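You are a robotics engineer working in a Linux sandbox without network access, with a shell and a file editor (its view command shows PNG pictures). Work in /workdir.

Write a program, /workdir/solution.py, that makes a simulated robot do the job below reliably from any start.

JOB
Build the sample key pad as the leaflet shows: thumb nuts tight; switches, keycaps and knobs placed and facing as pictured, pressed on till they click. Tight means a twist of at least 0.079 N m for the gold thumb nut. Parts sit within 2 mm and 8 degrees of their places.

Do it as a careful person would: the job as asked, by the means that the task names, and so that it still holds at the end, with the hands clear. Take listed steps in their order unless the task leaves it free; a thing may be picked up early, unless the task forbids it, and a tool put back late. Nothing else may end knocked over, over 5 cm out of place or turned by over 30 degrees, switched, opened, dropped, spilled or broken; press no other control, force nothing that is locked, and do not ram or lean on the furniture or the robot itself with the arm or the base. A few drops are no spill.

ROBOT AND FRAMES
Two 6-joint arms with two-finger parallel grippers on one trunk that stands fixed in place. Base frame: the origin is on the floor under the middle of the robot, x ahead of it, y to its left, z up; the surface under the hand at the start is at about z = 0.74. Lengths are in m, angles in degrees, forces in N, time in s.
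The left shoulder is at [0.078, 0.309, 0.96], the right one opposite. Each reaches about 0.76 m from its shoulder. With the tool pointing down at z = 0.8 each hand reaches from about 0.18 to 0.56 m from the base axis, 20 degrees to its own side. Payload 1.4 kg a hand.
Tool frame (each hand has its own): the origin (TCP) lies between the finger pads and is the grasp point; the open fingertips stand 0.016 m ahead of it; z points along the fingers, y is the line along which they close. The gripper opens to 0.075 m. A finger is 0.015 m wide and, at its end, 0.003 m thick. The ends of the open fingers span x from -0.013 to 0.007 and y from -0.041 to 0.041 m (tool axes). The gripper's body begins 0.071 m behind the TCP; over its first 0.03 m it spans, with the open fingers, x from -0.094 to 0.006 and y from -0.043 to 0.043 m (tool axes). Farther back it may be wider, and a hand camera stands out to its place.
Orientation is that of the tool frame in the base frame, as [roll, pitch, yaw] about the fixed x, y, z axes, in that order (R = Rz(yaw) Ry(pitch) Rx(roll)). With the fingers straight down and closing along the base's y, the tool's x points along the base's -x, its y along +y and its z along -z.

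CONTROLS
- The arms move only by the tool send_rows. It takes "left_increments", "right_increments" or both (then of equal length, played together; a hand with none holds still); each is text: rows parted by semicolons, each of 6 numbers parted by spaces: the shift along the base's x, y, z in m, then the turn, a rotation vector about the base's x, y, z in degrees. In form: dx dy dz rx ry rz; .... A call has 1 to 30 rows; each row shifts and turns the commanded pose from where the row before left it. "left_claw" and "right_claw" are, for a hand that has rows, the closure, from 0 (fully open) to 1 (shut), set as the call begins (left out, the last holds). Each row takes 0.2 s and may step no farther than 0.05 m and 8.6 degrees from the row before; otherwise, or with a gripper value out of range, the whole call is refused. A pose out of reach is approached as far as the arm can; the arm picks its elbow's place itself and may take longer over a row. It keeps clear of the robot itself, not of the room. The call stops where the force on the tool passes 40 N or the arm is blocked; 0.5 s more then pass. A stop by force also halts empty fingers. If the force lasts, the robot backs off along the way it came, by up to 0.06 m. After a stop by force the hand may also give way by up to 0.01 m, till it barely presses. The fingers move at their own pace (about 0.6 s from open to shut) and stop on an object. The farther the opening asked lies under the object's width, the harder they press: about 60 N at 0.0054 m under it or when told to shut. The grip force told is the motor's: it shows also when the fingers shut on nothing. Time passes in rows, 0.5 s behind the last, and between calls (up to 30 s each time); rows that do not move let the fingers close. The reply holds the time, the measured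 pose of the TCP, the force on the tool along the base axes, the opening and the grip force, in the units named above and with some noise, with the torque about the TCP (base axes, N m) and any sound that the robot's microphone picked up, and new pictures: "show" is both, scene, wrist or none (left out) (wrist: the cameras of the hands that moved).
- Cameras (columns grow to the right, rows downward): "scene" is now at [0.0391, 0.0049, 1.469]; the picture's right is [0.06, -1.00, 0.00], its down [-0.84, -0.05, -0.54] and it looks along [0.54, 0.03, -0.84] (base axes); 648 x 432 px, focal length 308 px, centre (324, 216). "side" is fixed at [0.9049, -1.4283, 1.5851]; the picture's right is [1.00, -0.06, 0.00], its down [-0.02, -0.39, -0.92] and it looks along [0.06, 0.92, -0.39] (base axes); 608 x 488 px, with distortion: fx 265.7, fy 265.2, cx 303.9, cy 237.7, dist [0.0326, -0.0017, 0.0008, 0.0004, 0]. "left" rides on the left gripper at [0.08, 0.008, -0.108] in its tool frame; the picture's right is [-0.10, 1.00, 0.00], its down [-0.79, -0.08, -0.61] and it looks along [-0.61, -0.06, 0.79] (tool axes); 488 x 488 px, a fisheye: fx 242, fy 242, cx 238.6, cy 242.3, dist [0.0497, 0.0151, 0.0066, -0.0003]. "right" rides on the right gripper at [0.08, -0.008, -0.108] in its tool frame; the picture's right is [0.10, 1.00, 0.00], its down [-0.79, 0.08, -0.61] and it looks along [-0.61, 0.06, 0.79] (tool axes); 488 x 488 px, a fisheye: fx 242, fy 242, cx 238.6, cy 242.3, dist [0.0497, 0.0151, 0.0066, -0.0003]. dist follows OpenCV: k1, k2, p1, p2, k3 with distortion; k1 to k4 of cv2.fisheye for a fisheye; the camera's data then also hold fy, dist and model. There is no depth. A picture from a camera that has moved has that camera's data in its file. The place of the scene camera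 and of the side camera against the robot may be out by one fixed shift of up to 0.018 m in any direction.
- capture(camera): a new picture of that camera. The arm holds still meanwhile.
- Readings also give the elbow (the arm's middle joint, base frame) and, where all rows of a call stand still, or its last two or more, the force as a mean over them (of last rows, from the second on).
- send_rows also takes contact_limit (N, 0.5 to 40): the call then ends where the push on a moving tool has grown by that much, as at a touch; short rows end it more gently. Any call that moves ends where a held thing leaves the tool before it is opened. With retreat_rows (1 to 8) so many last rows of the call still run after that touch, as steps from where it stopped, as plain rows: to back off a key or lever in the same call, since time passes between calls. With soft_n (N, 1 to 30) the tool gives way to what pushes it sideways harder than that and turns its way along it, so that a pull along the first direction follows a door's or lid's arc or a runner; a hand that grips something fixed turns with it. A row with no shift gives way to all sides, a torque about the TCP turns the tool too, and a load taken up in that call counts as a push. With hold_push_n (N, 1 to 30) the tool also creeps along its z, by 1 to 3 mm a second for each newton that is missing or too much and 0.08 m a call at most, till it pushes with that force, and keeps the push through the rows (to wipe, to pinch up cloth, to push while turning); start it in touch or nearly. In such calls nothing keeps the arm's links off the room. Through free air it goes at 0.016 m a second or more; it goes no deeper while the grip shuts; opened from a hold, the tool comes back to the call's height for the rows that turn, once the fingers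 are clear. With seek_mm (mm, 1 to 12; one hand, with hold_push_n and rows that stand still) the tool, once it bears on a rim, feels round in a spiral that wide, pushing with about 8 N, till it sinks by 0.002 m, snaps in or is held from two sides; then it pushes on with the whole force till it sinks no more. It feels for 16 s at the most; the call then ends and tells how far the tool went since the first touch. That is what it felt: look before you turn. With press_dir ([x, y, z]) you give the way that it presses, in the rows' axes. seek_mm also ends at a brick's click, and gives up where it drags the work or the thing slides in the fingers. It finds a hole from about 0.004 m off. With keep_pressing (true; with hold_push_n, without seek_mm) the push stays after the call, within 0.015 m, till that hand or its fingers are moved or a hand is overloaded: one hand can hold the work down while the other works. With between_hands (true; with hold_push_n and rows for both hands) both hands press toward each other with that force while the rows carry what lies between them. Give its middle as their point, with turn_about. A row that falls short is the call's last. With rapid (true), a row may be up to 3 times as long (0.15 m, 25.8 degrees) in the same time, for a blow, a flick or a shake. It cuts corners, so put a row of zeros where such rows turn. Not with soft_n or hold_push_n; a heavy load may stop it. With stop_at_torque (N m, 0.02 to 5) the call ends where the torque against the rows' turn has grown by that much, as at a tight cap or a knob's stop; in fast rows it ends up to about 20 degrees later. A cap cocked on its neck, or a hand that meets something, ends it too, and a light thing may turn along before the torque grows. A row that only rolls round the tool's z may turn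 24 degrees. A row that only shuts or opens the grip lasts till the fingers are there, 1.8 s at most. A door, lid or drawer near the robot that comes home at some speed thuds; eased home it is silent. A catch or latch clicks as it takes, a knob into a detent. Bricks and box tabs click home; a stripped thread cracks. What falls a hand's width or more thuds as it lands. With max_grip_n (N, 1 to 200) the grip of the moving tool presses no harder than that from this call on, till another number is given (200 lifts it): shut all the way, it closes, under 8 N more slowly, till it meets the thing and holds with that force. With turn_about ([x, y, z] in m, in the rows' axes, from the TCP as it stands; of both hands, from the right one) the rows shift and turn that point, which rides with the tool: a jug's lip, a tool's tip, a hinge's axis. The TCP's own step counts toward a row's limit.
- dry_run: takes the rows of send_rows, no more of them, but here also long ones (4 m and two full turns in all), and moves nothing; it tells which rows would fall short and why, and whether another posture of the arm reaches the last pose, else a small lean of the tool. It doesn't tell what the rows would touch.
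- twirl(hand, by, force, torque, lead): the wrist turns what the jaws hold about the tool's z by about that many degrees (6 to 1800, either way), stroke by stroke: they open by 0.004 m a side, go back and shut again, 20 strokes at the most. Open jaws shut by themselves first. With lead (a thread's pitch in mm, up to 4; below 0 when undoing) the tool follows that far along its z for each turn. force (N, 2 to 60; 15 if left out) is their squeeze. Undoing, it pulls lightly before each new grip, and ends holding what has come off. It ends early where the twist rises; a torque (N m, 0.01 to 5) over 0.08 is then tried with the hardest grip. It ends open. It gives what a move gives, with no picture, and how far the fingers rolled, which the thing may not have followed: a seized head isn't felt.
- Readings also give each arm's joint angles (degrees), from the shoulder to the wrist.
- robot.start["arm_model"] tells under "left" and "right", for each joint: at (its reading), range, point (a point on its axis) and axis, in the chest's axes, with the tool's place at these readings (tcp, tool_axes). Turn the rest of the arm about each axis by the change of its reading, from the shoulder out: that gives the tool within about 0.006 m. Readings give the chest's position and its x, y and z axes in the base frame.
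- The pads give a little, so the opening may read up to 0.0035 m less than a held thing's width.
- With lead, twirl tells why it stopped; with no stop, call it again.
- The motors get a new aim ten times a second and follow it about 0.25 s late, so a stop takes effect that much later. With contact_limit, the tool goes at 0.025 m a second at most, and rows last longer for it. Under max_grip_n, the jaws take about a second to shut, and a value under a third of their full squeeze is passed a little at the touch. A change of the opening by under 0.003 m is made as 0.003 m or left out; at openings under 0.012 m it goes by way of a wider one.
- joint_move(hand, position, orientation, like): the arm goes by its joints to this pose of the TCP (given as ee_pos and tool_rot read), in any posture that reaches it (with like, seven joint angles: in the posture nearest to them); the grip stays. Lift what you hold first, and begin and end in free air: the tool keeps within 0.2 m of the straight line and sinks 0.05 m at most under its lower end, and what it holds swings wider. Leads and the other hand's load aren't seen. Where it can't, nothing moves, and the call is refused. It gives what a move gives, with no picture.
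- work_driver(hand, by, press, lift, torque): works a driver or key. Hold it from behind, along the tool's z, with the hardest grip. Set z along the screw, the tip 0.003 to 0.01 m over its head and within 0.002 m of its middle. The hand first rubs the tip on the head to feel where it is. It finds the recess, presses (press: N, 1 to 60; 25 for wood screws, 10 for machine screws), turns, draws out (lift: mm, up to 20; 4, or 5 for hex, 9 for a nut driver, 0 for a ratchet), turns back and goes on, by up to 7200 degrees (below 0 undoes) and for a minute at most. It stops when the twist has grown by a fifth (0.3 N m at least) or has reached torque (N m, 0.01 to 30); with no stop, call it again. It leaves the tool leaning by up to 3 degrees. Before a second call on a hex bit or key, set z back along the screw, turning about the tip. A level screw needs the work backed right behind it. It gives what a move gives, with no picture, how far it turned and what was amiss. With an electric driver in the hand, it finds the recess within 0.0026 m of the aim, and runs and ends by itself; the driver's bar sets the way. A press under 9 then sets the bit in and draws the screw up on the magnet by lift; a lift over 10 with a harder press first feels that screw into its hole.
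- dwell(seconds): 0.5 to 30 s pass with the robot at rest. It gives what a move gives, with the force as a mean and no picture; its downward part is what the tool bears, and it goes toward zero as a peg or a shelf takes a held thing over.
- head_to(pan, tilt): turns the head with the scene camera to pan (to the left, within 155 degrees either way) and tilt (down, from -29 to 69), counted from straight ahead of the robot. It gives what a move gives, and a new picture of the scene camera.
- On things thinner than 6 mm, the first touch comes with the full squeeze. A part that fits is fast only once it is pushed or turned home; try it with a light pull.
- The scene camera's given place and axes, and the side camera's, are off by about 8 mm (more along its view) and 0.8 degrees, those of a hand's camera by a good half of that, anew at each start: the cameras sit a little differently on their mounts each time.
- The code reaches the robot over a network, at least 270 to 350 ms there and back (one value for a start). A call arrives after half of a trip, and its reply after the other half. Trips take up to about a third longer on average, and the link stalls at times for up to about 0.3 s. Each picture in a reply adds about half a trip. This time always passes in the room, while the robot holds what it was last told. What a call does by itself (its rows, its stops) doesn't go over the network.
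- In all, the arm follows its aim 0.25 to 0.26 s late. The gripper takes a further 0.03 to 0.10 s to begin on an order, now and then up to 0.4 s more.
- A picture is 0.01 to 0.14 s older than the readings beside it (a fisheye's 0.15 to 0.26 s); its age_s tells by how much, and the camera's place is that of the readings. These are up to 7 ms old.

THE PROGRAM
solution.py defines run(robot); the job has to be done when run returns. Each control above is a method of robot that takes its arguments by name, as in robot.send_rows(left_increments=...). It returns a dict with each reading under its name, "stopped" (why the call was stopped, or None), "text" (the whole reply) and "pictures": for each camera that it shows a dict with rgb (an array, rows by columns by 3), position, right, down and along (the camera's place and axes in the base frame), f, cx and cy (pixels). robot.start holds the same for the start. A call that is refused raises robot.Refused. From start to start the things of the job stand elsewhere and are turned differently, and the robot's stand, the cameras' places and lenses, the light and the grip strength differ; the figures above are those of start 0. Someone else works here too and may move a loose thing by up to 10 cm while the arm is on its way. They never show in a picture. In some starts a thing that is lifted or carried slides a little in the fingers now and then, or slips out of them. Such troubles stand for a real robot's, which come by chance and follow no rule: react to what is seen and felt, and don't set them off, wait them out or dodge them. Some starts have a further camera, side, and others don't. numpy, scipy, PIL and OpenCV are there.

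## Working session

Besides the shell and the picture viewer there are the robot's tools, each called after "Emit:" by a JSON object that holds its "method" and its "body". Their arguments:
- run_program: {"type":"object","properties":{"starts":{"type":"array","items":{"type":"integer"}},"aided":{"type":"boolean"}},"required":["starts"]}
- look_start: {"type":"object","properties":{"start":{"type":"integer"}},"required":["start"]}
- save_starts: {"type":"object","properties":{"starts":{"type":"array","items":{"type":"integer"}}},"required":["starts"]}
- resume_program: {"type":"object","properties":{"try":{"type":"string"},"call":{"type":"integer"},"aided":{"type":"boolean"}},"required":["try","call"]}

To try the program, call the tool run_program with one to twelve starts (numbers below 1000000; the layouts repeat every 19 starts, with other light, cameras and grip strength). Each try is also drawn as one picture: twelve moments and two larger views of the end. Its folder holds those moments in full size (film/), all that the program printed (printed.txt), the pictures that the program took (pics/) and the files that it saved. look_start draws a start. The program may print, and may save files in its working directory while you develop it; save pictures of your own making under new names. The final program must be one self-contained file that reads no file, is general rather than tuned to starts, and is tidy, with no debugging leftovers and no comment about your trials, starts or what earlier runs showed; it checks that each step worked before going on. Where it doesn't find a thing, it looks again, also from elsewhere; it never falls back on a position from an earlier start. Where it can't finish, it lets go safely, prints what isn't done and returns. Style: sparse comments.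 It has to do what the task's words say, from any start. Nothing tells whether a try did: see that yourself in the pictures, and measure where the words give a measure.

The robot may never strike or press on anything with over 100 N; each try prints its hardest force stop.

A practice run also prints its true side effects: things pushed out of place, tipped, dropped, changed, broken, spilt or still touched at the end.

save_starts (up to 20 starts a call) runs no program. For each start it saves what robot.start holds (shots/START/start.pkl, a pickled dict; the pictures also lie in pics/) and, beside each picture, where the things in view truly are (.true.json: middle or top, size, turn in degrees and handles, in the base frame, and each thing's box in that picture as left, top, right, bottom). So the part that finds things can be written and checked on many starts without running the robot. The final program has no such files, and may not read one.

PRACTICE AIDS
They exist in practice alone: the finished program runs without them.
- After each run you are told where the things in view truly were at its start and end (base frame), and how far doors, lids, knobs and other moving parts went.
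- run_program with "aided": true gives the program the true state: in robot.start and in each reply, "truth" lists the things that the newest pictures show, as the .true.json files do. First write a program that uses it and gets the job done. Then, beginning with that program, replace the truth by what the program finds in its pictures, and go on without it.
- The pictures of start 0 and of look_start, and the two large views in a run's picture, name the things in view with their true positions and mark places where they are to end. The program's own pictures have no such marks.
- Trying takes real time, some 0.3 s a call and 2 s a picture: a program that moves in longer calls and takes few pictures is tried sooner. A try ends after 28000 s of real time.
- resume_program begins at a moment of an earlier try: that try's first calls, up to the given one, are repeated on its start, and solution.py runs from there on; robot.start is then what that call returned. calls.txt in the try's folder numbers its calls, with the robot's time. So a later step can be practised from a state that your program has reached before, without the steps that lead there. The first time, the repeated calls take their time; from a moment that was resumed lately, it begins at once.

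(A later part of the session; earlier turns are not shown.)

```bash
cd /workdir; ls; cat exp/scramble.py; diff -r src src_055
```

```text
__pycache__
a1.py
a2.py
a3.py
a4.py
a5.py
an1.py
an10.py
an11.py
an12.py
an2.py
an3.py
an4.py
an5.py
an6.py
an7.py
an8.py
an9.py
build.sh
dev.py
ds.py
dv.py
e.py
e1.py
e2.py
e3.py
e4.py
ed.py
exp
exp_head.py
f.sh
final_055.py
fit_base.pkl
fit_board.pkl
fit_plate.pkl
fitdims.py
ft.py
g1.py
geo.py
kin.py
lay.py
lib.py
lib.sh
lib_old.py
mk.sh
mkset.py
mod0.py
o1
o1.txt
o2
o2.txt
odd.py
padviews.pkl
pics
pk.py
qs.py
runs
set.pkl
shots
sm.py
small.pkl
solution.py
src
src_043
src_046
src_051
src_054
src_055
src_057
src_old
st.py
start0
t1.py
t10.py
t2.py
t3.py
t4.py
t5.py
t6.py
t7.py
t8.py
t9.py
tab.py
tm.py
tw.py
v
vz.py


SEEN = []
trace(Job, 'survey', before=lambda s, views: SEEN.extend(views))


def tell(job, thing, point):
    job.look(job.spotter(point), point * [1, 1, 0] + TABLE * UP, 0, 0, .22)
    key = thing.kind.replace('cap', 'keycap')
    ts = [t for t in REC.truth if thing.colour in t['name'] and key in t['name']]
    t = min(ts, key=lambda t: apart(t['centre'], point), default=None)
    return t and (t['centre'], 'tilt', t['tilt'], 'foot', t['foot_top_z'][0])


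def scramble(robot):
    job = Job(robot)
    rng = np.random.default_rng(int(abs(job.arms[0].q).sum() * 1e7) % 99991)
    for arm in job.arms:
        job.get_bearings(arm)
    acc, cnt = np.zeros((2,) + GRID.shape[:2])
    for v in SEEN:
        P = Plan(v, 4 * MM)
        acc += (unlike(P.tints, 'white') < 16) & P.seen
        cnt += P.seen
    del SEEN[:]
    mask = ((acc > .6 * cnt) & (cnt > 1) & (GRID[..., 0] < .62) & (GRID[..., 1] > -.33)).astype(np.uint8)
    mask = cv2.dilate(cv2.morphologyEx(mask, cv2.MORPH_OPEN, disc(.012)), disc(.005)) > 0
    kinds = ['switch'] * 3 + list(rng.permutation(['nut', 'knob', 'cap']))[:2]
    done, taken = [], []
    for kind in kinds:
        try:
            job.recover()
            pool = [t for t in job.small if t.kind == kind and t.T is not None and not t.tipped and t.name not in [d[0] for d in done]]
            thing = pool[rng.integers(len(pool))]
            free = mask & (GRID[..., 1] < .13)
            if kind != 'switch':
                free = (cv2.dilate(job.heights(thing), disc(.02)) == 0) & (np.abs(GRID - [.44, 0]) < [.14, .3]).all(-1)
            for t in job.lying_about(thing):
                free &= ~footprint(carry(t.T, t.corners), .028)
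            for p in taken:
                free &= np.hypot(*(GRID - p[:2]).transpose(2, 0, 1)) > .034
            spots, clash = GRID[free], job.clash_meter(thing)
            tilt = rng.choice([0, 0, 20, 60] if kind == 'switch' else [65, 78])
            for k in range(40):
                xy = spots[rng.integers(len(spots))]
                T = thing.lying(np.r_[xy, TABLE + .01], rz(rng.uniform(0, 360)) @ ry(tilt))
                def goal_for(arm, G):
                    P = T @ G
                    return T if arm.may_reach(P) and fingertip(P, .03) > TABLE + .009 and arm.reaches(P) is not None and arm.reaches(lifted(P, .03)) is not None and clash(lifted(P, .008)) < 20 else None
                if any(h[0] < 60 for h in job.holds(thing, thing.T, clash, goal_for)):
                    break
            else:
                continue
            arm, _ = job.fetch(thing, goal_for)
            job.travel(arm, lifted(T @ inv(arm.hold), .018))
            arm.go(T @ inv(arm.hold), step=.005)
            job.let_go(arm)
            thing.rests(T)
            taken.append(np.r_[xy, 0])
            done.append((thing.name, np.r_[xy, TABLE]))
            say('DROPPED', thing.name, xy, tilt, '->', tell(job, thing, done[-1][1]))
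        except Exception:
            say('SCRAMBLE', traceback.format_exc()[-300:])
    job.finish()
    return job, done


def fresh(robot, old):
    job = Job(robot)
    for arm, was in zip(job.arms, old.arms):
        arm.read(was.reply)
        arm.command, arm.aim = was.command, was.aim
    return job


def sort_out(job, done):
    for name, point in done:
        n0, t0 = REC.n, REC.t
        alike = [t for t in job.small if t.name == name]
        thing = min(alike, key=lambda t: .05 if t.T is None else apart(t.place, point))
        known = thing.T is not None
        for attempt in range(2):
            try:
                job.recover()
                for _ in range(4):
                    job.fetch(thing)
                    if not thing.tipped:
                        break
                break
            except Exception as e:
                job.report(e)
        else:
            say('CASE FAILED', name, known, 'calls', n0, REC.n)
            continue
        say('CASE', name, 'known', known, 'calls', n0, REC.n, 'secs %d' % (REC.t - t0), 'attempts', attempt + 1, tell(job, thing, thing.place))


def main(robot):
    Job.recover = _recover
    old, done = scramble(robot)
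    job = fresh(robot, old)
    checkpoint((job, done), 'fresh')
    for arm in job.arms:
        job.get_bearings(arm)
    del SEEN[:]
    checkpoint((job, done), 'surveyed')
    sort_out(job, done)
    job.finish()
    say('END')
diff -r src/f_plan.py src_055/f_plan.py
113,114c113,115
<         bare = cv2.blur((is_bare(self.tints) & self.seen).astype(np.float32), (35, 35))
<         peaks &= bare >= np.where(GRID[..., 0] > LEAFLET + .05, .4, 0 if anywhere else .1)
---
>         if not anywhere:
>             peaks &= GRID[..., 0] < LEAFLET + .06
>             peaks &= cv2.blur((is_bare(self.tints) & self.seen).astype(np.float32), (35, 35)) > .1
diff -r src/f_things.py src_055/f_things.py
19,20c19
< GRIP_SPOTS = dict(base=(0, -20, 20), board=SHAFTS, plate=(0, -20, 20, -40, 40))
< LEANING, TILTS = 10, (22, 45, 70, 92, 115, 140, 160, 180)
---
> GRIP_SPOTS = dict(base=(0, -20, 20), board=SHAFTS, plate=(0, -20, 20))
77c76
<         return not self.long and tilt_of(self.T) > LEANING
---
>         return not self.long and tilt_of(self.T) > 30
138c137
<         score -= .04 * (tilt > LEANING) + np.clip(.01 * (abs(tilt - self.rest(tilt)) - 8), 0, .06)
---
>         score -= .04 * (tilt > 30) + .01 * max(0, abs(tilt - self.rest(tilt)) - 8)
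143,146c142,144
<         toward = unit(inv(fit.T)[:3, 3])[2]
<         if abs(toward) < .42:
<             return score - .04
<         face = np.dstack([FACE, np.full((23, 23), self.spec.top * (toward > 0))]).reshape(-1, 3)
---
>         if tilt > 30 or unit(inv(fit.T)[:3, 3])[2] < .42:
>             return score - .04 - .15 * (tilt > 150)
>         face = np.dstack([FACE, np.full((23, 23), self.spec.top)]).reshape(-1, 3)
151,153d148
<         if toward < 0:  # the socket in its underside shows dark
<             light = np.log(c.sum(1))
<             return score + np.clip(np.median(light) - light[np.hypot(*face[:, :2].T) < 2.1].mean() - .2, -.2, .05)
159c154
<         fit.T = fit.T @ pose(R=rz(90 * np.argmax(match) * (tilt <= LEANING)))
---
>         fit.T = fit.T @ pose(R=rz(90 * np.argmax(match)))
167c162
<             sigma = spread(3, 8) if tilt else spread(3, .3, 8, 1.5)
---
>             sigma = spread(3, 7) if tilt else spread(3, .3, 8, 1.5)
171,172c166
<                 if (tilt_of(view.eye @ fit.T) > LEANING) == bool(tilt) or not fits:
<                     fits.append((self.judge(view, fit), fit))
---
>                 fits.append((self.judge(view, fit), fit))
177c171
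<         tipped = not self.long and tilt_of(T) > LEANING
---
>         tipped = not self.long and tilt_of(T) > 30
196,199c190,191
<         across = G[:3, 1]
<         askew = np.cross(across, np.sign(across) * (np.arange(3) == np.abs(across).argmax())) * (self.spec.period == 90)
<         R = turn(unit(askew) * np.arcsin(np.linalg.norm(askew)))
<         return pose(self.middle - R @ self.middle, R) @ G
---
>         askew = np.degrees(np.arctan2(G[1, 1], G[0, 1]))
>         return pose(R=rz(round(askew / self.spec.period) * self.spec.period - askew)) @ G if self.spec.period == 90 else G
diff -r src/g_bench.py src_055/g_bench.py
126c126
<             score, fit = thing.identify(view, point, (0, *TILTS) if tipped else [0])
---
>             score, fit = thing.identify(view, point, thing.spec.rests if tipped else [0])
226c226
<                 score, fit = thing.identify(view, point, TILTS if thing.tipped else [0])
---
>                 score, fit = thing.identify(view, point, thing.spec.rests[1:] if thing.tipped else [0])
281c281
<                 for tilts in ([0], TILTS)[:misses]:
---
>                 for tilts in ([0], thing.spec.rests[1:])[:misses]:
diff -r src/h_hands.py src_055/h_hands.py
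71c71
<         tilt = tilt_of(now) if not thing.long and tilt_of(now) > LEANING else 0
---
>         tilt = tilt_of(now) if not thing.long and tilt_of(now) > 30 else 0
95,97c95,96
<         turns = [thing.T @ pose(R=rz(a)) for a in range(0, 360, thing.spec.period)]
<         if thing.tipped and tilt_of(thing.T) > 165:  # on its head, it can be rolled over any of its sides
<             thing.rests(min(turns[::1 + len(turns) // 12],
---
>         if thing.tipped and tilt_of(thing.T) > 160:  # on its head, it can be rolled over any of its sides
>             thing.rests(min((thing.T @ pose(R=rz(a)) for a in range(0, 180, max(thing.spec.period, 45))),
99,100d97
<         elif thing.tipped:
<             thing.rests(min(turns, key=lambda T: T[2, 0]))
```

```bash
cd /workdir; export OMP_NUM_THREADS=1 OPENBLAS_NUM_THREADS=1; sh mk.sh 99 "" exp/scramble.py; python3 -m py_compile solution.py && wc -l solution.py; cat src/f_things.py
```

```text
2370 solution.py


# ---------------------------------------------------------------- the parts

ARROW = np.array([[0, -3.4], [1, 0], [0, 3.4]])
SYMBOLS = dict(white=[ARROW * [-4.5, 1] + [x, 0] for x in (0, 4.3)], green=[ARROW * [6.8, 1] - [2.9, 0]],
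               orange=[square(2.5, 6.8, x) for x in (-1.95, 1.95)],
               grey=[ARROW * [5.9, 1] - [3.6, 0], square(2, 6.8, 2.7)])
SWITCHES, CAPS = ('red', 'brown', 'blue', 'yellow'), ('white', 'green', 'orange', 'grey')
FACE = np.stack(np.meshgrid(*[np.linspace(-5.5, 5.5, 23)] * 2), -1)
PATCH = np.array(list(product(np.arange(-17, 17.1, 1.1), repeat=2))) * MM
# In mm: the heights of its middle, of the fingertips on it and of its top, and its width where it is gripped.
# In degrees: the turn between grips, and the tilts at which it can lie. In N: its weight.
Kind = namedtuple('Kind', 'middle tips top width period rests weight')
KINDS = dict(base=Kind(7, 2.5, DECK, 50, 180, [0], 5.7), board=Kind(5, 2.2, BOARD_THICK, 12, 90, [0], .3),
             plate=Kind(3, .5, PLATE_THICK, 46, 180, [0], .6), nut=Kind(7.5, .8, 13.8, 13.5, 15, [0, 90, 180], 0),
             switch=Kind(7.5, 5.5, 10.8, 15.4, 90, [0, 76, 90, 145], 0),
             cap=Kind(5.5, .8, 10.5, 18, 90, [0, 90, 180], 0), knob=Kind(8, .8, 16, 18, 15, [0, 90, 180], 0))
GRIP_SPOTS = dict(base=(0, -20, 20), board=SHAFTS, plate=(0, -20, 20, -40, 40))
LEANING, TILTS = 10, (22, 45, 70, 92, 115, 140, 160, 180)


def upright(T, z=TABLE):
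    return pose([T[0, 3], T[1, 3], z], rz(yaw_of(T)))


def colours(view, T, points):
    """The picture's colours at points of a thing (mm), and whether the hand leaves each in sight."""
    X = carry(T, np.asarray(points, float) * MM)
    uv = view.project(X)
    shown = view.inside(uv) & ~hidden(view.hand, X, MM)
    return view.sample(smoothed(view), uv[:, None])[:, 0], shown


def patch(view, middle):
    """A grid of points across the line of sight about this one, their tints, and whether each is in sight."""
    across = unit(np.cross(middle, [0, 1, 0]))
    X = middle + PATCH @ [across, np.cross(unit(middle), across)]
    c, shown = colours(view, np.eye(4), X / MM)
    return X, tint(c / bench_colour(view)), shown


def label_side(view, T):
    """Above zero if the base's white label shows where this pose has it, below if it shows opposite."""
    spots = np.array([[x, -22, DECK] for x in range(-72, -25, 4)])
    (a, seen_a), (b, seen_b) = (colours(view, T, spots * [s, s, 1]) for s in (1, -1))
    white = [np.median(c[s, 2] / c[s, 0]) > .6 if s.sum() > 2 else None for c, s in ((a, seen_a), (b, seen_b))]
    return sum(sign * (2 * w - 1) for sign, w in zip((1, -1), white) if w is not None)


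def symbol(colour):
    image = np.zeros((89, 89), np.float32)
    for outline in SYMBOLS[colour]:
        cv2.fillConvexPoly(image, (outline * 8 + 44).round().astype(np.int32), -1 if colour == 'white' else 1)
    return cv2.GaussianBlur(image, (0, 0), 5)[::4, ::4].ravel()


class Thing:
    """A part. T is where it lies (None if unknown or in a hand); seat is its place on the base, once fitted."""

    def __init__(self, kind, colour=None):
        self.kind, self.colour, self.name = kind, colour, (colour + ' ' if colour else '') + kind
        self.shape, self.spec, self.long = SHAPES[kind], KINDS[kind], kind in LENGTHS
        self.corners, self.middle = self.shape.corners(), self.spec.middle * MM * UP
        self.outline = self.shape.points[::7 if self.long else 12]
        self.opening = (self.spec.width + (16 if self.spec.width > 20 else 12)) * MM
        self.symmetry = 180 if colour == 'orange' else dict(switch=90, nut=1, knob=1).get(kind, 360)
        self.T = self.mark = self.seat = None
        self.missed, self.decoys = [], []

    @property
    def place(self):
        return carry(self.T, self.middle)

    @property
    def tipped(self):
        return not self.long and tilt_of(self.T) > LEANING

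    def rests(self, T):
        self.T = T
        if self.kind in ('board', 'plate') or self.tipped:
            self.mark = Landmark(T, LOOSE)
        else:
            self.mark = Landmark(upright(T), FLAT if self.long else STANDING)

    def rest(self, tilt):
        """The tilt at which it comes to lie if let go at this one."""
        return min(self.spec.rests, key=lambda rest: abs(rest - tilt))

    def lying(self, point, R):
        """The pose with this turn in which it lies at the point."""
        return pose(point - [*(R @ self.middle)[:2], (self.corners @ R[2]).min()], R)

    def aligned(self, T, like):
        """Of the poses in which it looks the same as at T, the one nearest to like."""
        return T @ pose(R=rz(-round(yaw_of(inv(like) @ T) / self.symmetry) * self.symmetry))

    def seen(self, view, fit, floor=TABLE):
        """Its pose by a fit. A picture hardly tells how far off a small part is, but that lies on the floor given."""
        if self.T is not None and self.T[:3, 2] @ (view.eye @ fit.T)[:3, 2] > .9:
            fit.T = self.aligned(fit.T, inv(view.eye) @ self.T)
        T = view.eye @ fit.T
        ray = unit(carry(T, self.middle) - view.eye[:3, 3])
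        low = floor - carry(T, self.corners)[:, 2].min()
        return T if self.long else pose(ray * low * ray[2] / (ray[2] ** 2 + .06)) @ T

    def regions(self, view, T):
        """The tints that show on its body, on a switch's foot and stem, and round about it."""
        X, tints, shown = patch(view, carry(T, self.middle))
        solids = moved(self.shape.solids, T)
        core, exact, grown, wide = (depths(solids, X, grow * MM) for grow in (-.7, 0, 1, 3.5))
        body = int(self.kind == 'switch')
        masks = [core[k] < np.delete(grown, k, 0).min(0, initial=9) for k in (body, 0)]
        masks += [exact.argmin(0) > 1, (grown.min(0) > 9) & (wide.min(0) < 9)]
        return [tints[mask & shown] for mask in masks] if shown[masks[0]].sum() > .5 * masks[0].sum() else None

    def centred(self, view, point):
        """The place on the bench under the middle of what shows near the point in its colour, or black."""
        eye = view.eye
        for _ in range(2):
            X, tints, shown = patch(view, carry(inv(eye), point + self.middle))
            own = (unlike(tints, self.colour) < 10) | (tints[:, 0] < -.7) & (self.kind == 'switch')
            own &= shown & (np.hypot(*PATCH.T) < .014)
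            if own.any():
                ray = eye[:3, :3] @ X[own].mean(0)
                point = eye[:3, 3] + ray * (TABLE + self.middle[2] - eye[2, 3]) / ray[2] - self.middle
        return point

    def judge(self, view, fit):
        """How well a fit bears out this small part. Turns a keycap's fit the way its symbol points."""
        regions = self.regions(view, fit.T)
        if regions is None or fit.count < 20:
            return 0
        body, foot, stem, around = regions
        score = fit.quality + .05 - .5 * (unlike(body, self.colour) > 10).mean() - \
            .5 * (unlike(around, self.colour) < 9).sum() / (len(around) + 1)
        tilt = tilt_of(view.eye @ fit.T)
        score -= .04 * (tilt > LEANING) + np.clip(.01 * (abs(tilt - self.rest(tilt)) - 8), 0, .06)
        if self.kind == 'switch':
            not_black = (foot[:, 0] > -.6) | (unlike(foot, self.colour) < 10)
            pale = np.hypot(*(stem[:, 1:] - NEUTRAL).T) < .75 * np.median(np.hypot(*(body[:, 1:] - NEUTRAL).T))
            return score - .4 * not_black.sum() / (len(foot) + 20) + .2 * (pale.sum() + 2) / (len(stem) + 4) - .1
        toward = unit(inv(fit.T)[:3, 3])[2]
        if abs(toward) < .42:
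            return score - .04
        face = np.dstack([FACE, np.full((23, 23), self.spec.top * (toward > 0))]).reshape(-1, 3)
        c, shown = colours(view, fit.T, face * ([1, 1, 1] if self.kind == 'cap' else [.7, .7, 1]))
        if shown.mean() < .8:
            return 0
        light = np.log(c[:, 2] + 6)
        if toward < 0:  # the socket in its underside shows dark
            light = np.log(c.sum(1))
            return score + np.clip(np.median(light) - light[np.hypot(*face[:, :2].T) < 2.1].mean() - .2, -.2, .05)
        if self.kind != 'cap':
            return score + .1 - min(.5, 2.5 * light[shown].std())
        turns = [np.rot90(np.arange(23 * 23).reshape(23, 23), -k).ravel() for k in range(4)]
        match = [np.corrcoef(light[shown], symbol(self.colour)[i][shown])[0, 1]
                 for i in turns[:2 if self.colour == 'orange' else 4]]
        fit.T = fit.T @ pose(R=rz(90 * np.argmax(match) * (tilt <= LEANING)))
        return score + .8 * (np.nan_to_num(max(match)) - .8)

    def identify(self, view, point, tilts):
        """The score and the fit of this small part near the point, however it is turned."""
        fits, eye = [], inv(view.eye)
        point = self.centred(view, point) if any(tilts) else point
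        for tilt in tilts:
            sigma = spread(3, 8) if tilt else spread(3, .3, 8, 1.5)
            for yaw in range(0, 360, 20) if tilt % 180 else range(0, self.spec.period, 23):
                T = eye @ self.lying(point, rz(yaw) @ ry(tilt))
                fit = view.locate(self.shape, T, sigma, view.hand, 1 if tilt else 2)
                if (tilt_of(view.eye @ fit.T) > LEANING) == bool(tilt) or not fits:
                    fits.append((self.judge(view, fit), fit))
        return max(fits, key=lambda f: f[0])

    def grips(self, T):
        """The tool poses, in its own frame, in which to grip it when it lies at T; each with a cost."""
        tipped = not self.long and tilt_of(T) > LEANING
        middle, level = self.middle if self.long else .0075 * UP, np.eye(4)
        if tipped:
            place = carry(T, self.middle)
            middle = (place[2] - TABLE) * UP
            level = inv(T) @ pose(place - middle, rz(yaw_of(T @ pose(R=rz(90))) - 90))
        spots, wide = GRIP_SPOTS.get(self.kind, [0]), self.spec.width > 20
        for x, heading, pitch, roll in product(spots, range(0, 360, 180 if tipped else self.spec.period),
                                               (0, 15, 30, 42, 49, 53, -15, -30), (0, -7, 7) if wide else [0]):
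            for twist in (0, -15, 15, -30, 30) if self.kind in ('switch', 'cap') and pitch > 40 and not tipped else [0]:
                R = facing(heading + twist, pitch, roll)
                low = (self.spec.tips if self.long or not (pitch or tipped) else .8) * MM
                low -= min(R[2, 0] * corner for corner in (4.5 * MM, -7.3 * MM))
                tip = middle + [x * MM, 0, 0] + R[:, 2] * (low - middle[2]) / R[2, 2]
                cost = .3 * abs(pitch) + 4 * max(0, pitch - 44) + .5 * abs(x - spots[0]) + 4 * abs(roll) + abs(twist)
                yield cost, level @ pose(tip - R @ TIP, R)

    def squared(self, G):
        """The grip G once the shutting fingers have turned the part square to them."""
        across = G[:3, 1]
        askew = np.cross(across, np.sign(across) * (np.arange(3) == np.abs(across).argmax())) * (self.spec.period == 90)
        R = turn(unit(askew) * np.arcsin(np.linalg.norm(askew)))
        return pose(self.middle - R @ self.middle, R) @ G

    def raised(self, P, height):
        """The tool pose P, drawn back off it."""
        return pose(height * (self.T[:3, 2] if self.long else UP)) @ P
```

```bash
cd /workdir; cat src/g_bench.py
```

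```text
# ---------------------------------------------------------------- finding things

SURVEY = [(.40, .32, .91, 0, 0, 0), (.52, .38, .91, 0, 15, 0), (.56, .22, .91, -10, 25, 0),
          (.50, .04, .90, -80, 0, 20), (.36, -.02, .89, -80, 0, 0), (.38, .12, .89, -10, 0, -10)]
GOOD = .62


def hand_points(width):
    """Points on the fingers, on the gripper's body and on its camera, in the tool frame."""
    rings = ((16, -5.3, 2.7), (8, -11.4, 4.2), (0, -17.4, 5.6), (-11, -25.6, 7.6), (-30, -32.7, 14.8), (-50, -58, 22))
    fingers = [(x, side * (width / MM / 2 + out), z) for z, far, thick in rings
               for x in np.linspace(far, 6.5, 5) for out in (0, thick) for side in (-1, 1)]
    body = list(product(range(-94, 10, 17), range(-45, 46, 15), [-71]))
    return np.array(fingers + body + list(product((45, 65, 85), (-25, 0, 25), (-95, -125)))) * MM


class Bench:
    """What is known of the bench, and the looking and moving about that tell it."""

    def __init__(self, robot):
        self.arms, self.ready = [Arm(robot, 'left'), Arm(robot, 'right')], []
        self.calibration = Calibration(self.arms)
        self.base, self.board, self.plate = self.long = [Thing(kind) for kind in LENGTHS]
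        self.small = [Thing('cap', c) for c in CAPS] + [Thing('switch', c) for c in SWITCHES] + \
            [Thing(*kind) for kind in (('nut', 'gold'), ('knob', 'silver')) * 2]
        self.tops = np.where(GRID[..., 0] < .18, .13, .08).astype(np.float32)

    def lying_about(self, but=None):
        return [t for t in self.long + self.small if t.T is not None and t is not but]

    def solids(self, view, things):
        return [s for t in things for s in moved(t.shape.solids, inv(view.eye) @ t.T)]

    def heights(self, but=None):
        """How high things stand over each cell: the parts as known, all else as carved out of the pictures."""
        for thing in self.lying_about():
            if not thing.long or abs(thing.T[2, 3] - TABLE) < .004 and tilt_of(thing.T) < 3:
                self.tops[footprint(carry(thing.T, thing.corners), .008 if thing.long else .011)] = 0
        parts = np.zeros_like(self.tops)
        bodies = [carry(t.T, s[2]) for t in self.lying_about(but) for s in t.shape.solids]
        for V in sorted(bodies, key=lambda V: V[:, 2].max()):
            cv2.fillConvexPoly(parts, grid_hull(V), max(V[:, 2].max() - TABLE, .002))
        own = but is not None and but.T is not None and footprint(carry(but.T, but.corners), .004)
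        return np.maximum(parts, np.where(own, np.float32(0), self.tops))

    def travel(self, arm, T, claw=None):
        """Up, across and down to T, no higher than what is on the way calls for. The other arm makes room."""
        self.park(self.arms[arm is self.arms[0]])
        self.cross(arm, T, claw)

    def cross(self, arm, T, claw=None):
        tops = TABLE + cv2.dilate(self.heights(), disc(.01))
        points = hand_points(max(arm.width, claw or 0))
        if arm.held:
            points = np.vstack([points, carry(arm.hold, arm.held.outline)])
        for attempt in range(3):
            now, way = arm.tool(), [T]
            if np.hypot(*(T - now)[:2, 3]) > .015 or np.linalg.norm(offset(now, T)[3:]) > .15:
                for level in TABLE + np.arange(.04, .2, .012):
                    a, b = arm.above(now, level), arm.above(T, level)
                    start = arm.solve(a, arm.q)
                    X = np.array([carry(arm.tool(q), points) for q in arm.path(arm.q if start is None else start, b, .03)])
                    if (X[..., 2] - tops[cells(X)]).min() > .012:
                        break
                way = [S for S, end in ((a, now), (b, T)) if not close(S, end, 2, 1)] + way
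            try:
                return arm.go(*way, step=.04 / (1 + attempt), claw=claw)
            except Stuck:
                if attempt == 2 or not arm.stopped or arm.dropped():
                    raise

    def park(self, arm):
        T = pose([.26, arm.sign * .42, .97], facing(arm.sign * 20))
        if np.linalg.norm((arm.tool() - T)[:3, 3]) > .04:
            self.cross(arm, T)

    def tour(self, arm):
        views = []
        for x, y, z, heading, pitch, roll in SURVEY:
            T = pose([x, y * arm.sign, z], facing(heading * arm.sign, pitch, roll * arm.sign))
            if arm.reaches(T) is not None:
                self.travel(arm, T, None if arm.held else OPEN)
                views.append(arm.steady_snap())
        return views

    def look(self, arm, point, swing=0, lean=0, height=.23):
        """A list with a picture of the point, or none if the arm has no such view of it."""
        T = arm.viewpoint(point, swing, lean, height)
        if T is None:
            return []
        self.travel(arm, T, None if arm.held else OPEN)
        return [arm.steady_snap()]

    def spot_long(self, view, thing):
        """The best fit of a long part anywhere in the picture, or None."""
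        bare = thing is self.base and self.board.seat is None
        kinds = LENGTHS if thing is self.base and not bare else [thing.kind]
        poses = [T for T in Plan(view).long_parts(*kinds) if not bare or label_side(view, T) >= 0]
        for rolls in ([0], [-30, -15, 15, 30])[:2 - (thing is self.base)]:
            fits = [view.locate(thing.shape, T @ pose(R=rx(roll)), spread(4, 5, 3, 4 if len(kinds) == 1 else 10), view.hand)
                    for T in poses for roll in rolls]
            fits = [f for f in fits if f.quality > (GOOD if len(kinds) == 1 else .5)
                    and (not bare or label_side(view, f.T) > 0)]
            if fits:
                return max(fits, key=lambda f: f.quality)
        return None

    def spot_small(self, views, things, least=GOOD, reach=.38, tipped=False, area=None):
        """Look for these small parts at the spots of their colours, nearest first."""
        spots, tried = [], []
        for view in views:
            plan = Plan(view, 7 * MM, self.solids(view, [t for t in self.long if t.T is not None]))
            spots += [(np.linalg.norm(point - plan.eye[:3, 3]), strength, view, colour, point)
                      for colour in {t.colour for t in things} for strength, point in plan.blobs(colour, least < GOOD)
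                      if area is None or area[cells(point)]]
        for far, _, view, colour, point in sorted(spots, key=lambda s: s[0] - .3 * s[1]):
            thing = next((t for t in things if t.colour == colour and t.T is None), None)
            if thing is None or far > reach or sum(c == colour and apart(p, point) < .012 for c, p in tried) > 1:
                continue
            others = [t.place for t in self.small if t.T is not None]
            if any(apart(p, point) < .01 for p in others + thing.decoys) or len(tried) > (12 if tipped else 150):
                continue
            tried.append((colour, point))
            score, fit = thing.identify(view, point, (0, *TILTS) if tipped else [0])
            T = thing.seen(view, fit)
            if score > least and all(apart(p, T[:3, 3]) > .012 for p in others):
                thing.rests(T)

    def recalibrate(self, rounds=2, scale=12):
        self.calibration.solve(rounds, scale)
        for thing in self.lying_about():
            thing.T = thing.mark.T

    def calibrate(self, views, gate):
        """Find the long parts in the pictures and fit the arms' errors to them. One off by the gate has been moved."""
        things, seen = [t for t in self.long if t.seat is None], set()
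        for view in views:
            for thing in things:
                fit = self.spot_long(view, thing)
                if fit:
                    if thing.T is None or not close(thing.T, view.eye @ fit.T, gate, 15):
                        thing.rests(view.eye @ fit.T)
                    self.calibration.add(view, thing.mark, fit)
                    seen.add((view, thing))
        for scale in (1e4, 300):
            self.recalibrate(2, scale)
        for sigma in (spread(4, 1.5), spread(2, .7)):
            for view, thing in product(views, things):
                if thing.T is not None and (view, thing) not in seen:
                    fit = view.locate(thing.shape, inv(view.eye) @ thing.T, sigma, view.hand)
                    if fit.quality > GOOD and fit.count > 100:
                        self.calibration.add(view, thing.mark, fit)
                        seen.add((view, thing))
            self.recalibrate(3)

    def survey(self, views):
        """Find the small parts in the pictures, fit the arms' errors to them too, and map what else stands about."""
        seen = set()
        for sigma in (spread(4, .5, 5, 2), spread(2, .3, 4, 1)):
            self.spot_small(views, [t for t in self.small if t.T is None and t.seat is None])
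            for view, thing in product(views, self.lying_about()):
                if not thing.long and (view, thing) not in seen and np.linalg.norm(thing.place - view.eye[:3, 3]) < .3:
                    fit = view.locate(thing.shape, inv(view.eye) @ thing.T, sigma, view.hand, 2)
                    if fit.quality > .55 and fit.count > 60:
                        self.calibration.add(view, thing.mark, fit)
                        seen.add((view, thing))
            self.recalibrate(3)
        self.map(views)

    def map(self, views):
        for view in views:
            Plan(view).carve(self.tops, self.solids(view, self.lying_about()))

    def hunt(self, thing, views):
        """Look more closely at the patches of a long part's colour till it is found. Returns the new pictures."""
        extra, tried = [], []
        patches = [(c, v.arm) for v in views for c in Plan(v).patches(thing.kind) if 250 < len(c) < 3500]
        for patch, arm in sorted(patches, key=lambda p: abs(len(p[0]) - 2100)):
            point = np.r_[patch.mean(0), TABLE]
            if sum(apart(point, p) < .06 for p in tried) < 2 and len(tried) < 8:
                tried.append(point)
                extra += self.look(arm, point, (0, -60)[len(tried) % 2], height=.26)
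                if extra and self.spot_long(extra[-1], thing):
                    break
        return extra

    def get_bearings(self, arm):
        """Look over this arm's side of the bench and calibrate the arm on what lies there."""
        views = self.tour(arm)
        arm.find_fingers(views)
        for thing in self.long:
            if thing.T is None and thing.seat is None and not any(self.spot_long(v, thing) for v in views):
                views += self.hunt(thing, views)
        self.calibrate(views, 55)
        looks = [(self.plate, -80, 0), (self.plate, 30, 25), (self.board, 60, 0), (self.board, -50, 20),
                 (self.base, 70, 15), (self.base, 0, -10), (self.base, -70, 0), (self.base, -30, 25)]
        near = [v for thing, swing, lean in looks if thing.T is not None and apart(thing.place, arm.pivots[0]) < .66
                for v in self.look(arm, thing.place, swing, lean, .19)]
        self.calibrate(near, 30)
        arm.find_fingers(views + near)
        self.survey(views + near)
        self.ready.append(arm)

    def spot(self, views, thing, thorough):
        """Whether a thing that was lost shows in these pictures."""
        self.map(views)
        for view in views:
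            fit = thing.long and self.spot_long(view, thing)
            if fit:
                thing.rests(view.eye @ fit.T)
        for least, tipped in ((GOOD, False), (GOOD, True), (.5, False), (.5, True))[:4 if thorough else 2]:
            if thing.T is None and not thing.long:
                self.spot_small(views, [thing], least, .4, tipped)
                if thing.T is not None and not self.second_look(thing):
                    thing.decoys.append(thing.place)
                    thing.T = None
        return thing.T is not None

    def second_look(self, thing):
        """Whether the small part shows at the same place from other sides, as a picture of one would not."""
        arm, point = self.spotter(thing.place), thing.place * [1, 1, 0] + TABLE * UP
        for swing in (45, -45, 100, -100):
            for view in self.look(arm, point, swing, 0, .21):
                score, fit = thing.identify(view, point, TILTS if thing.tipped else [0])
                if score > .52 and apart(carry(thing.seen(view, fit), thing.middle), point) < .012:
                    return True
        return False

    def census(self, views, area):
        """Take note of the small parts that show in the area but were not known to lie there."""
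        self.map(views)
        loose = [t for t in self.small if t.seat is None]
        strangers = list({t.name: Thing(t.kind, t.colour) for t in loose}.values())
        for tipped in (False, True):
            self.spot_small(views, strangers, .55, tipped=tipped, area=area)
        for new in strangers:
            if new.T is not None:
                alike = [t for t in loose if t.name == new.name]
                min(alike, key=lambda t: 0 if t.T is None else apart(t.place, new.place)).rests(new.T)

    def spotter(self, point):
        return min(self.ready, key=lambda arm: apart(arm.pivots[0], point) - bool(arm.held))

    def search(self, thing, last=None):
        """Find a thing: near where it was last, else anywhere on the bench, and again from other sides."""
        thing.T, thing.decoys = None, thing.decoys[-3:]
        arms = [arm for arm in self.ready if arm.held] or self.ready
        if last is not None:
            arm = self.spotter(last)
            for swing, height in ((0, .22), (70, .26), (-70, .26)):
                if self.spot(self.look(arm, last, swing, 0, height), thing, False):
                    return
        for arm in arms:
            views = self.tour(arm)
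            if self.spot(views + (self.hunt(thing, views) if thing.long else []), thing, False):
                return
        for arm, x in product(arms, (.3, .47, .64)):
            views = [v for y in (.44, .26, .08) for v in self.look(arm, np.array([x, y * arm.sign, TABLE]), 60 - 200 * y)]
            if self.spot(views, thing, True):
                return
        thing.decoys = []
        raise Stuck('cannot find the ' + thing.name)

    def see(self, view, thing, sigma):
        """A fit of the thing near where it is believed to be."""
        near = [t for t in self.lying_about(thing) if t.long or apart(t.place, thing.place) < .12]
        if thing.tipped or thing in (self.board, self.plate):
            sigma = np.r_[[sigma[0]] * 3, [sigma[5]] * 3]
        return view.locate(thing.shape, inv(view.eye) @ thing.T, sigma, view.hand + self.solids(view, near))

    def confirm(self, arm, thing):
        """Look at the thing under the hand till a picture bears out the one before. Returns whether it is there."""
        for misses in range(4):
            view = arm.snap()
            fit = self.see(view, thing, spread(4, .4, 3 if thing.long else 6, 1.5))
            score = fit.quality
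            if not thing.long:
                score = thing.judge(view, fit)
                for tilts in ([0], TILTS)[:misses]:
                    if score < .55:
                        score, fit = max((score, fit), thing.identify(view, thing.place * [1, 1, 0] + TABLE * UP, tilts),
                                         key=lambda f: f[0])
            if score > .5 - .04 * misses:
                T = thing.seen(view, fit)
                if close(thing.T, T, 4, 6):
                    if not close(thing.mark.T, T, 7, 8):
                        thing.rests(T)
                    self.calibration.add(view, thing.mark, fit)
                    self.recalibrate(1)
                    thing.T = thing.seen(view, fit)
                    return True
                thing.T = T
        return False
```

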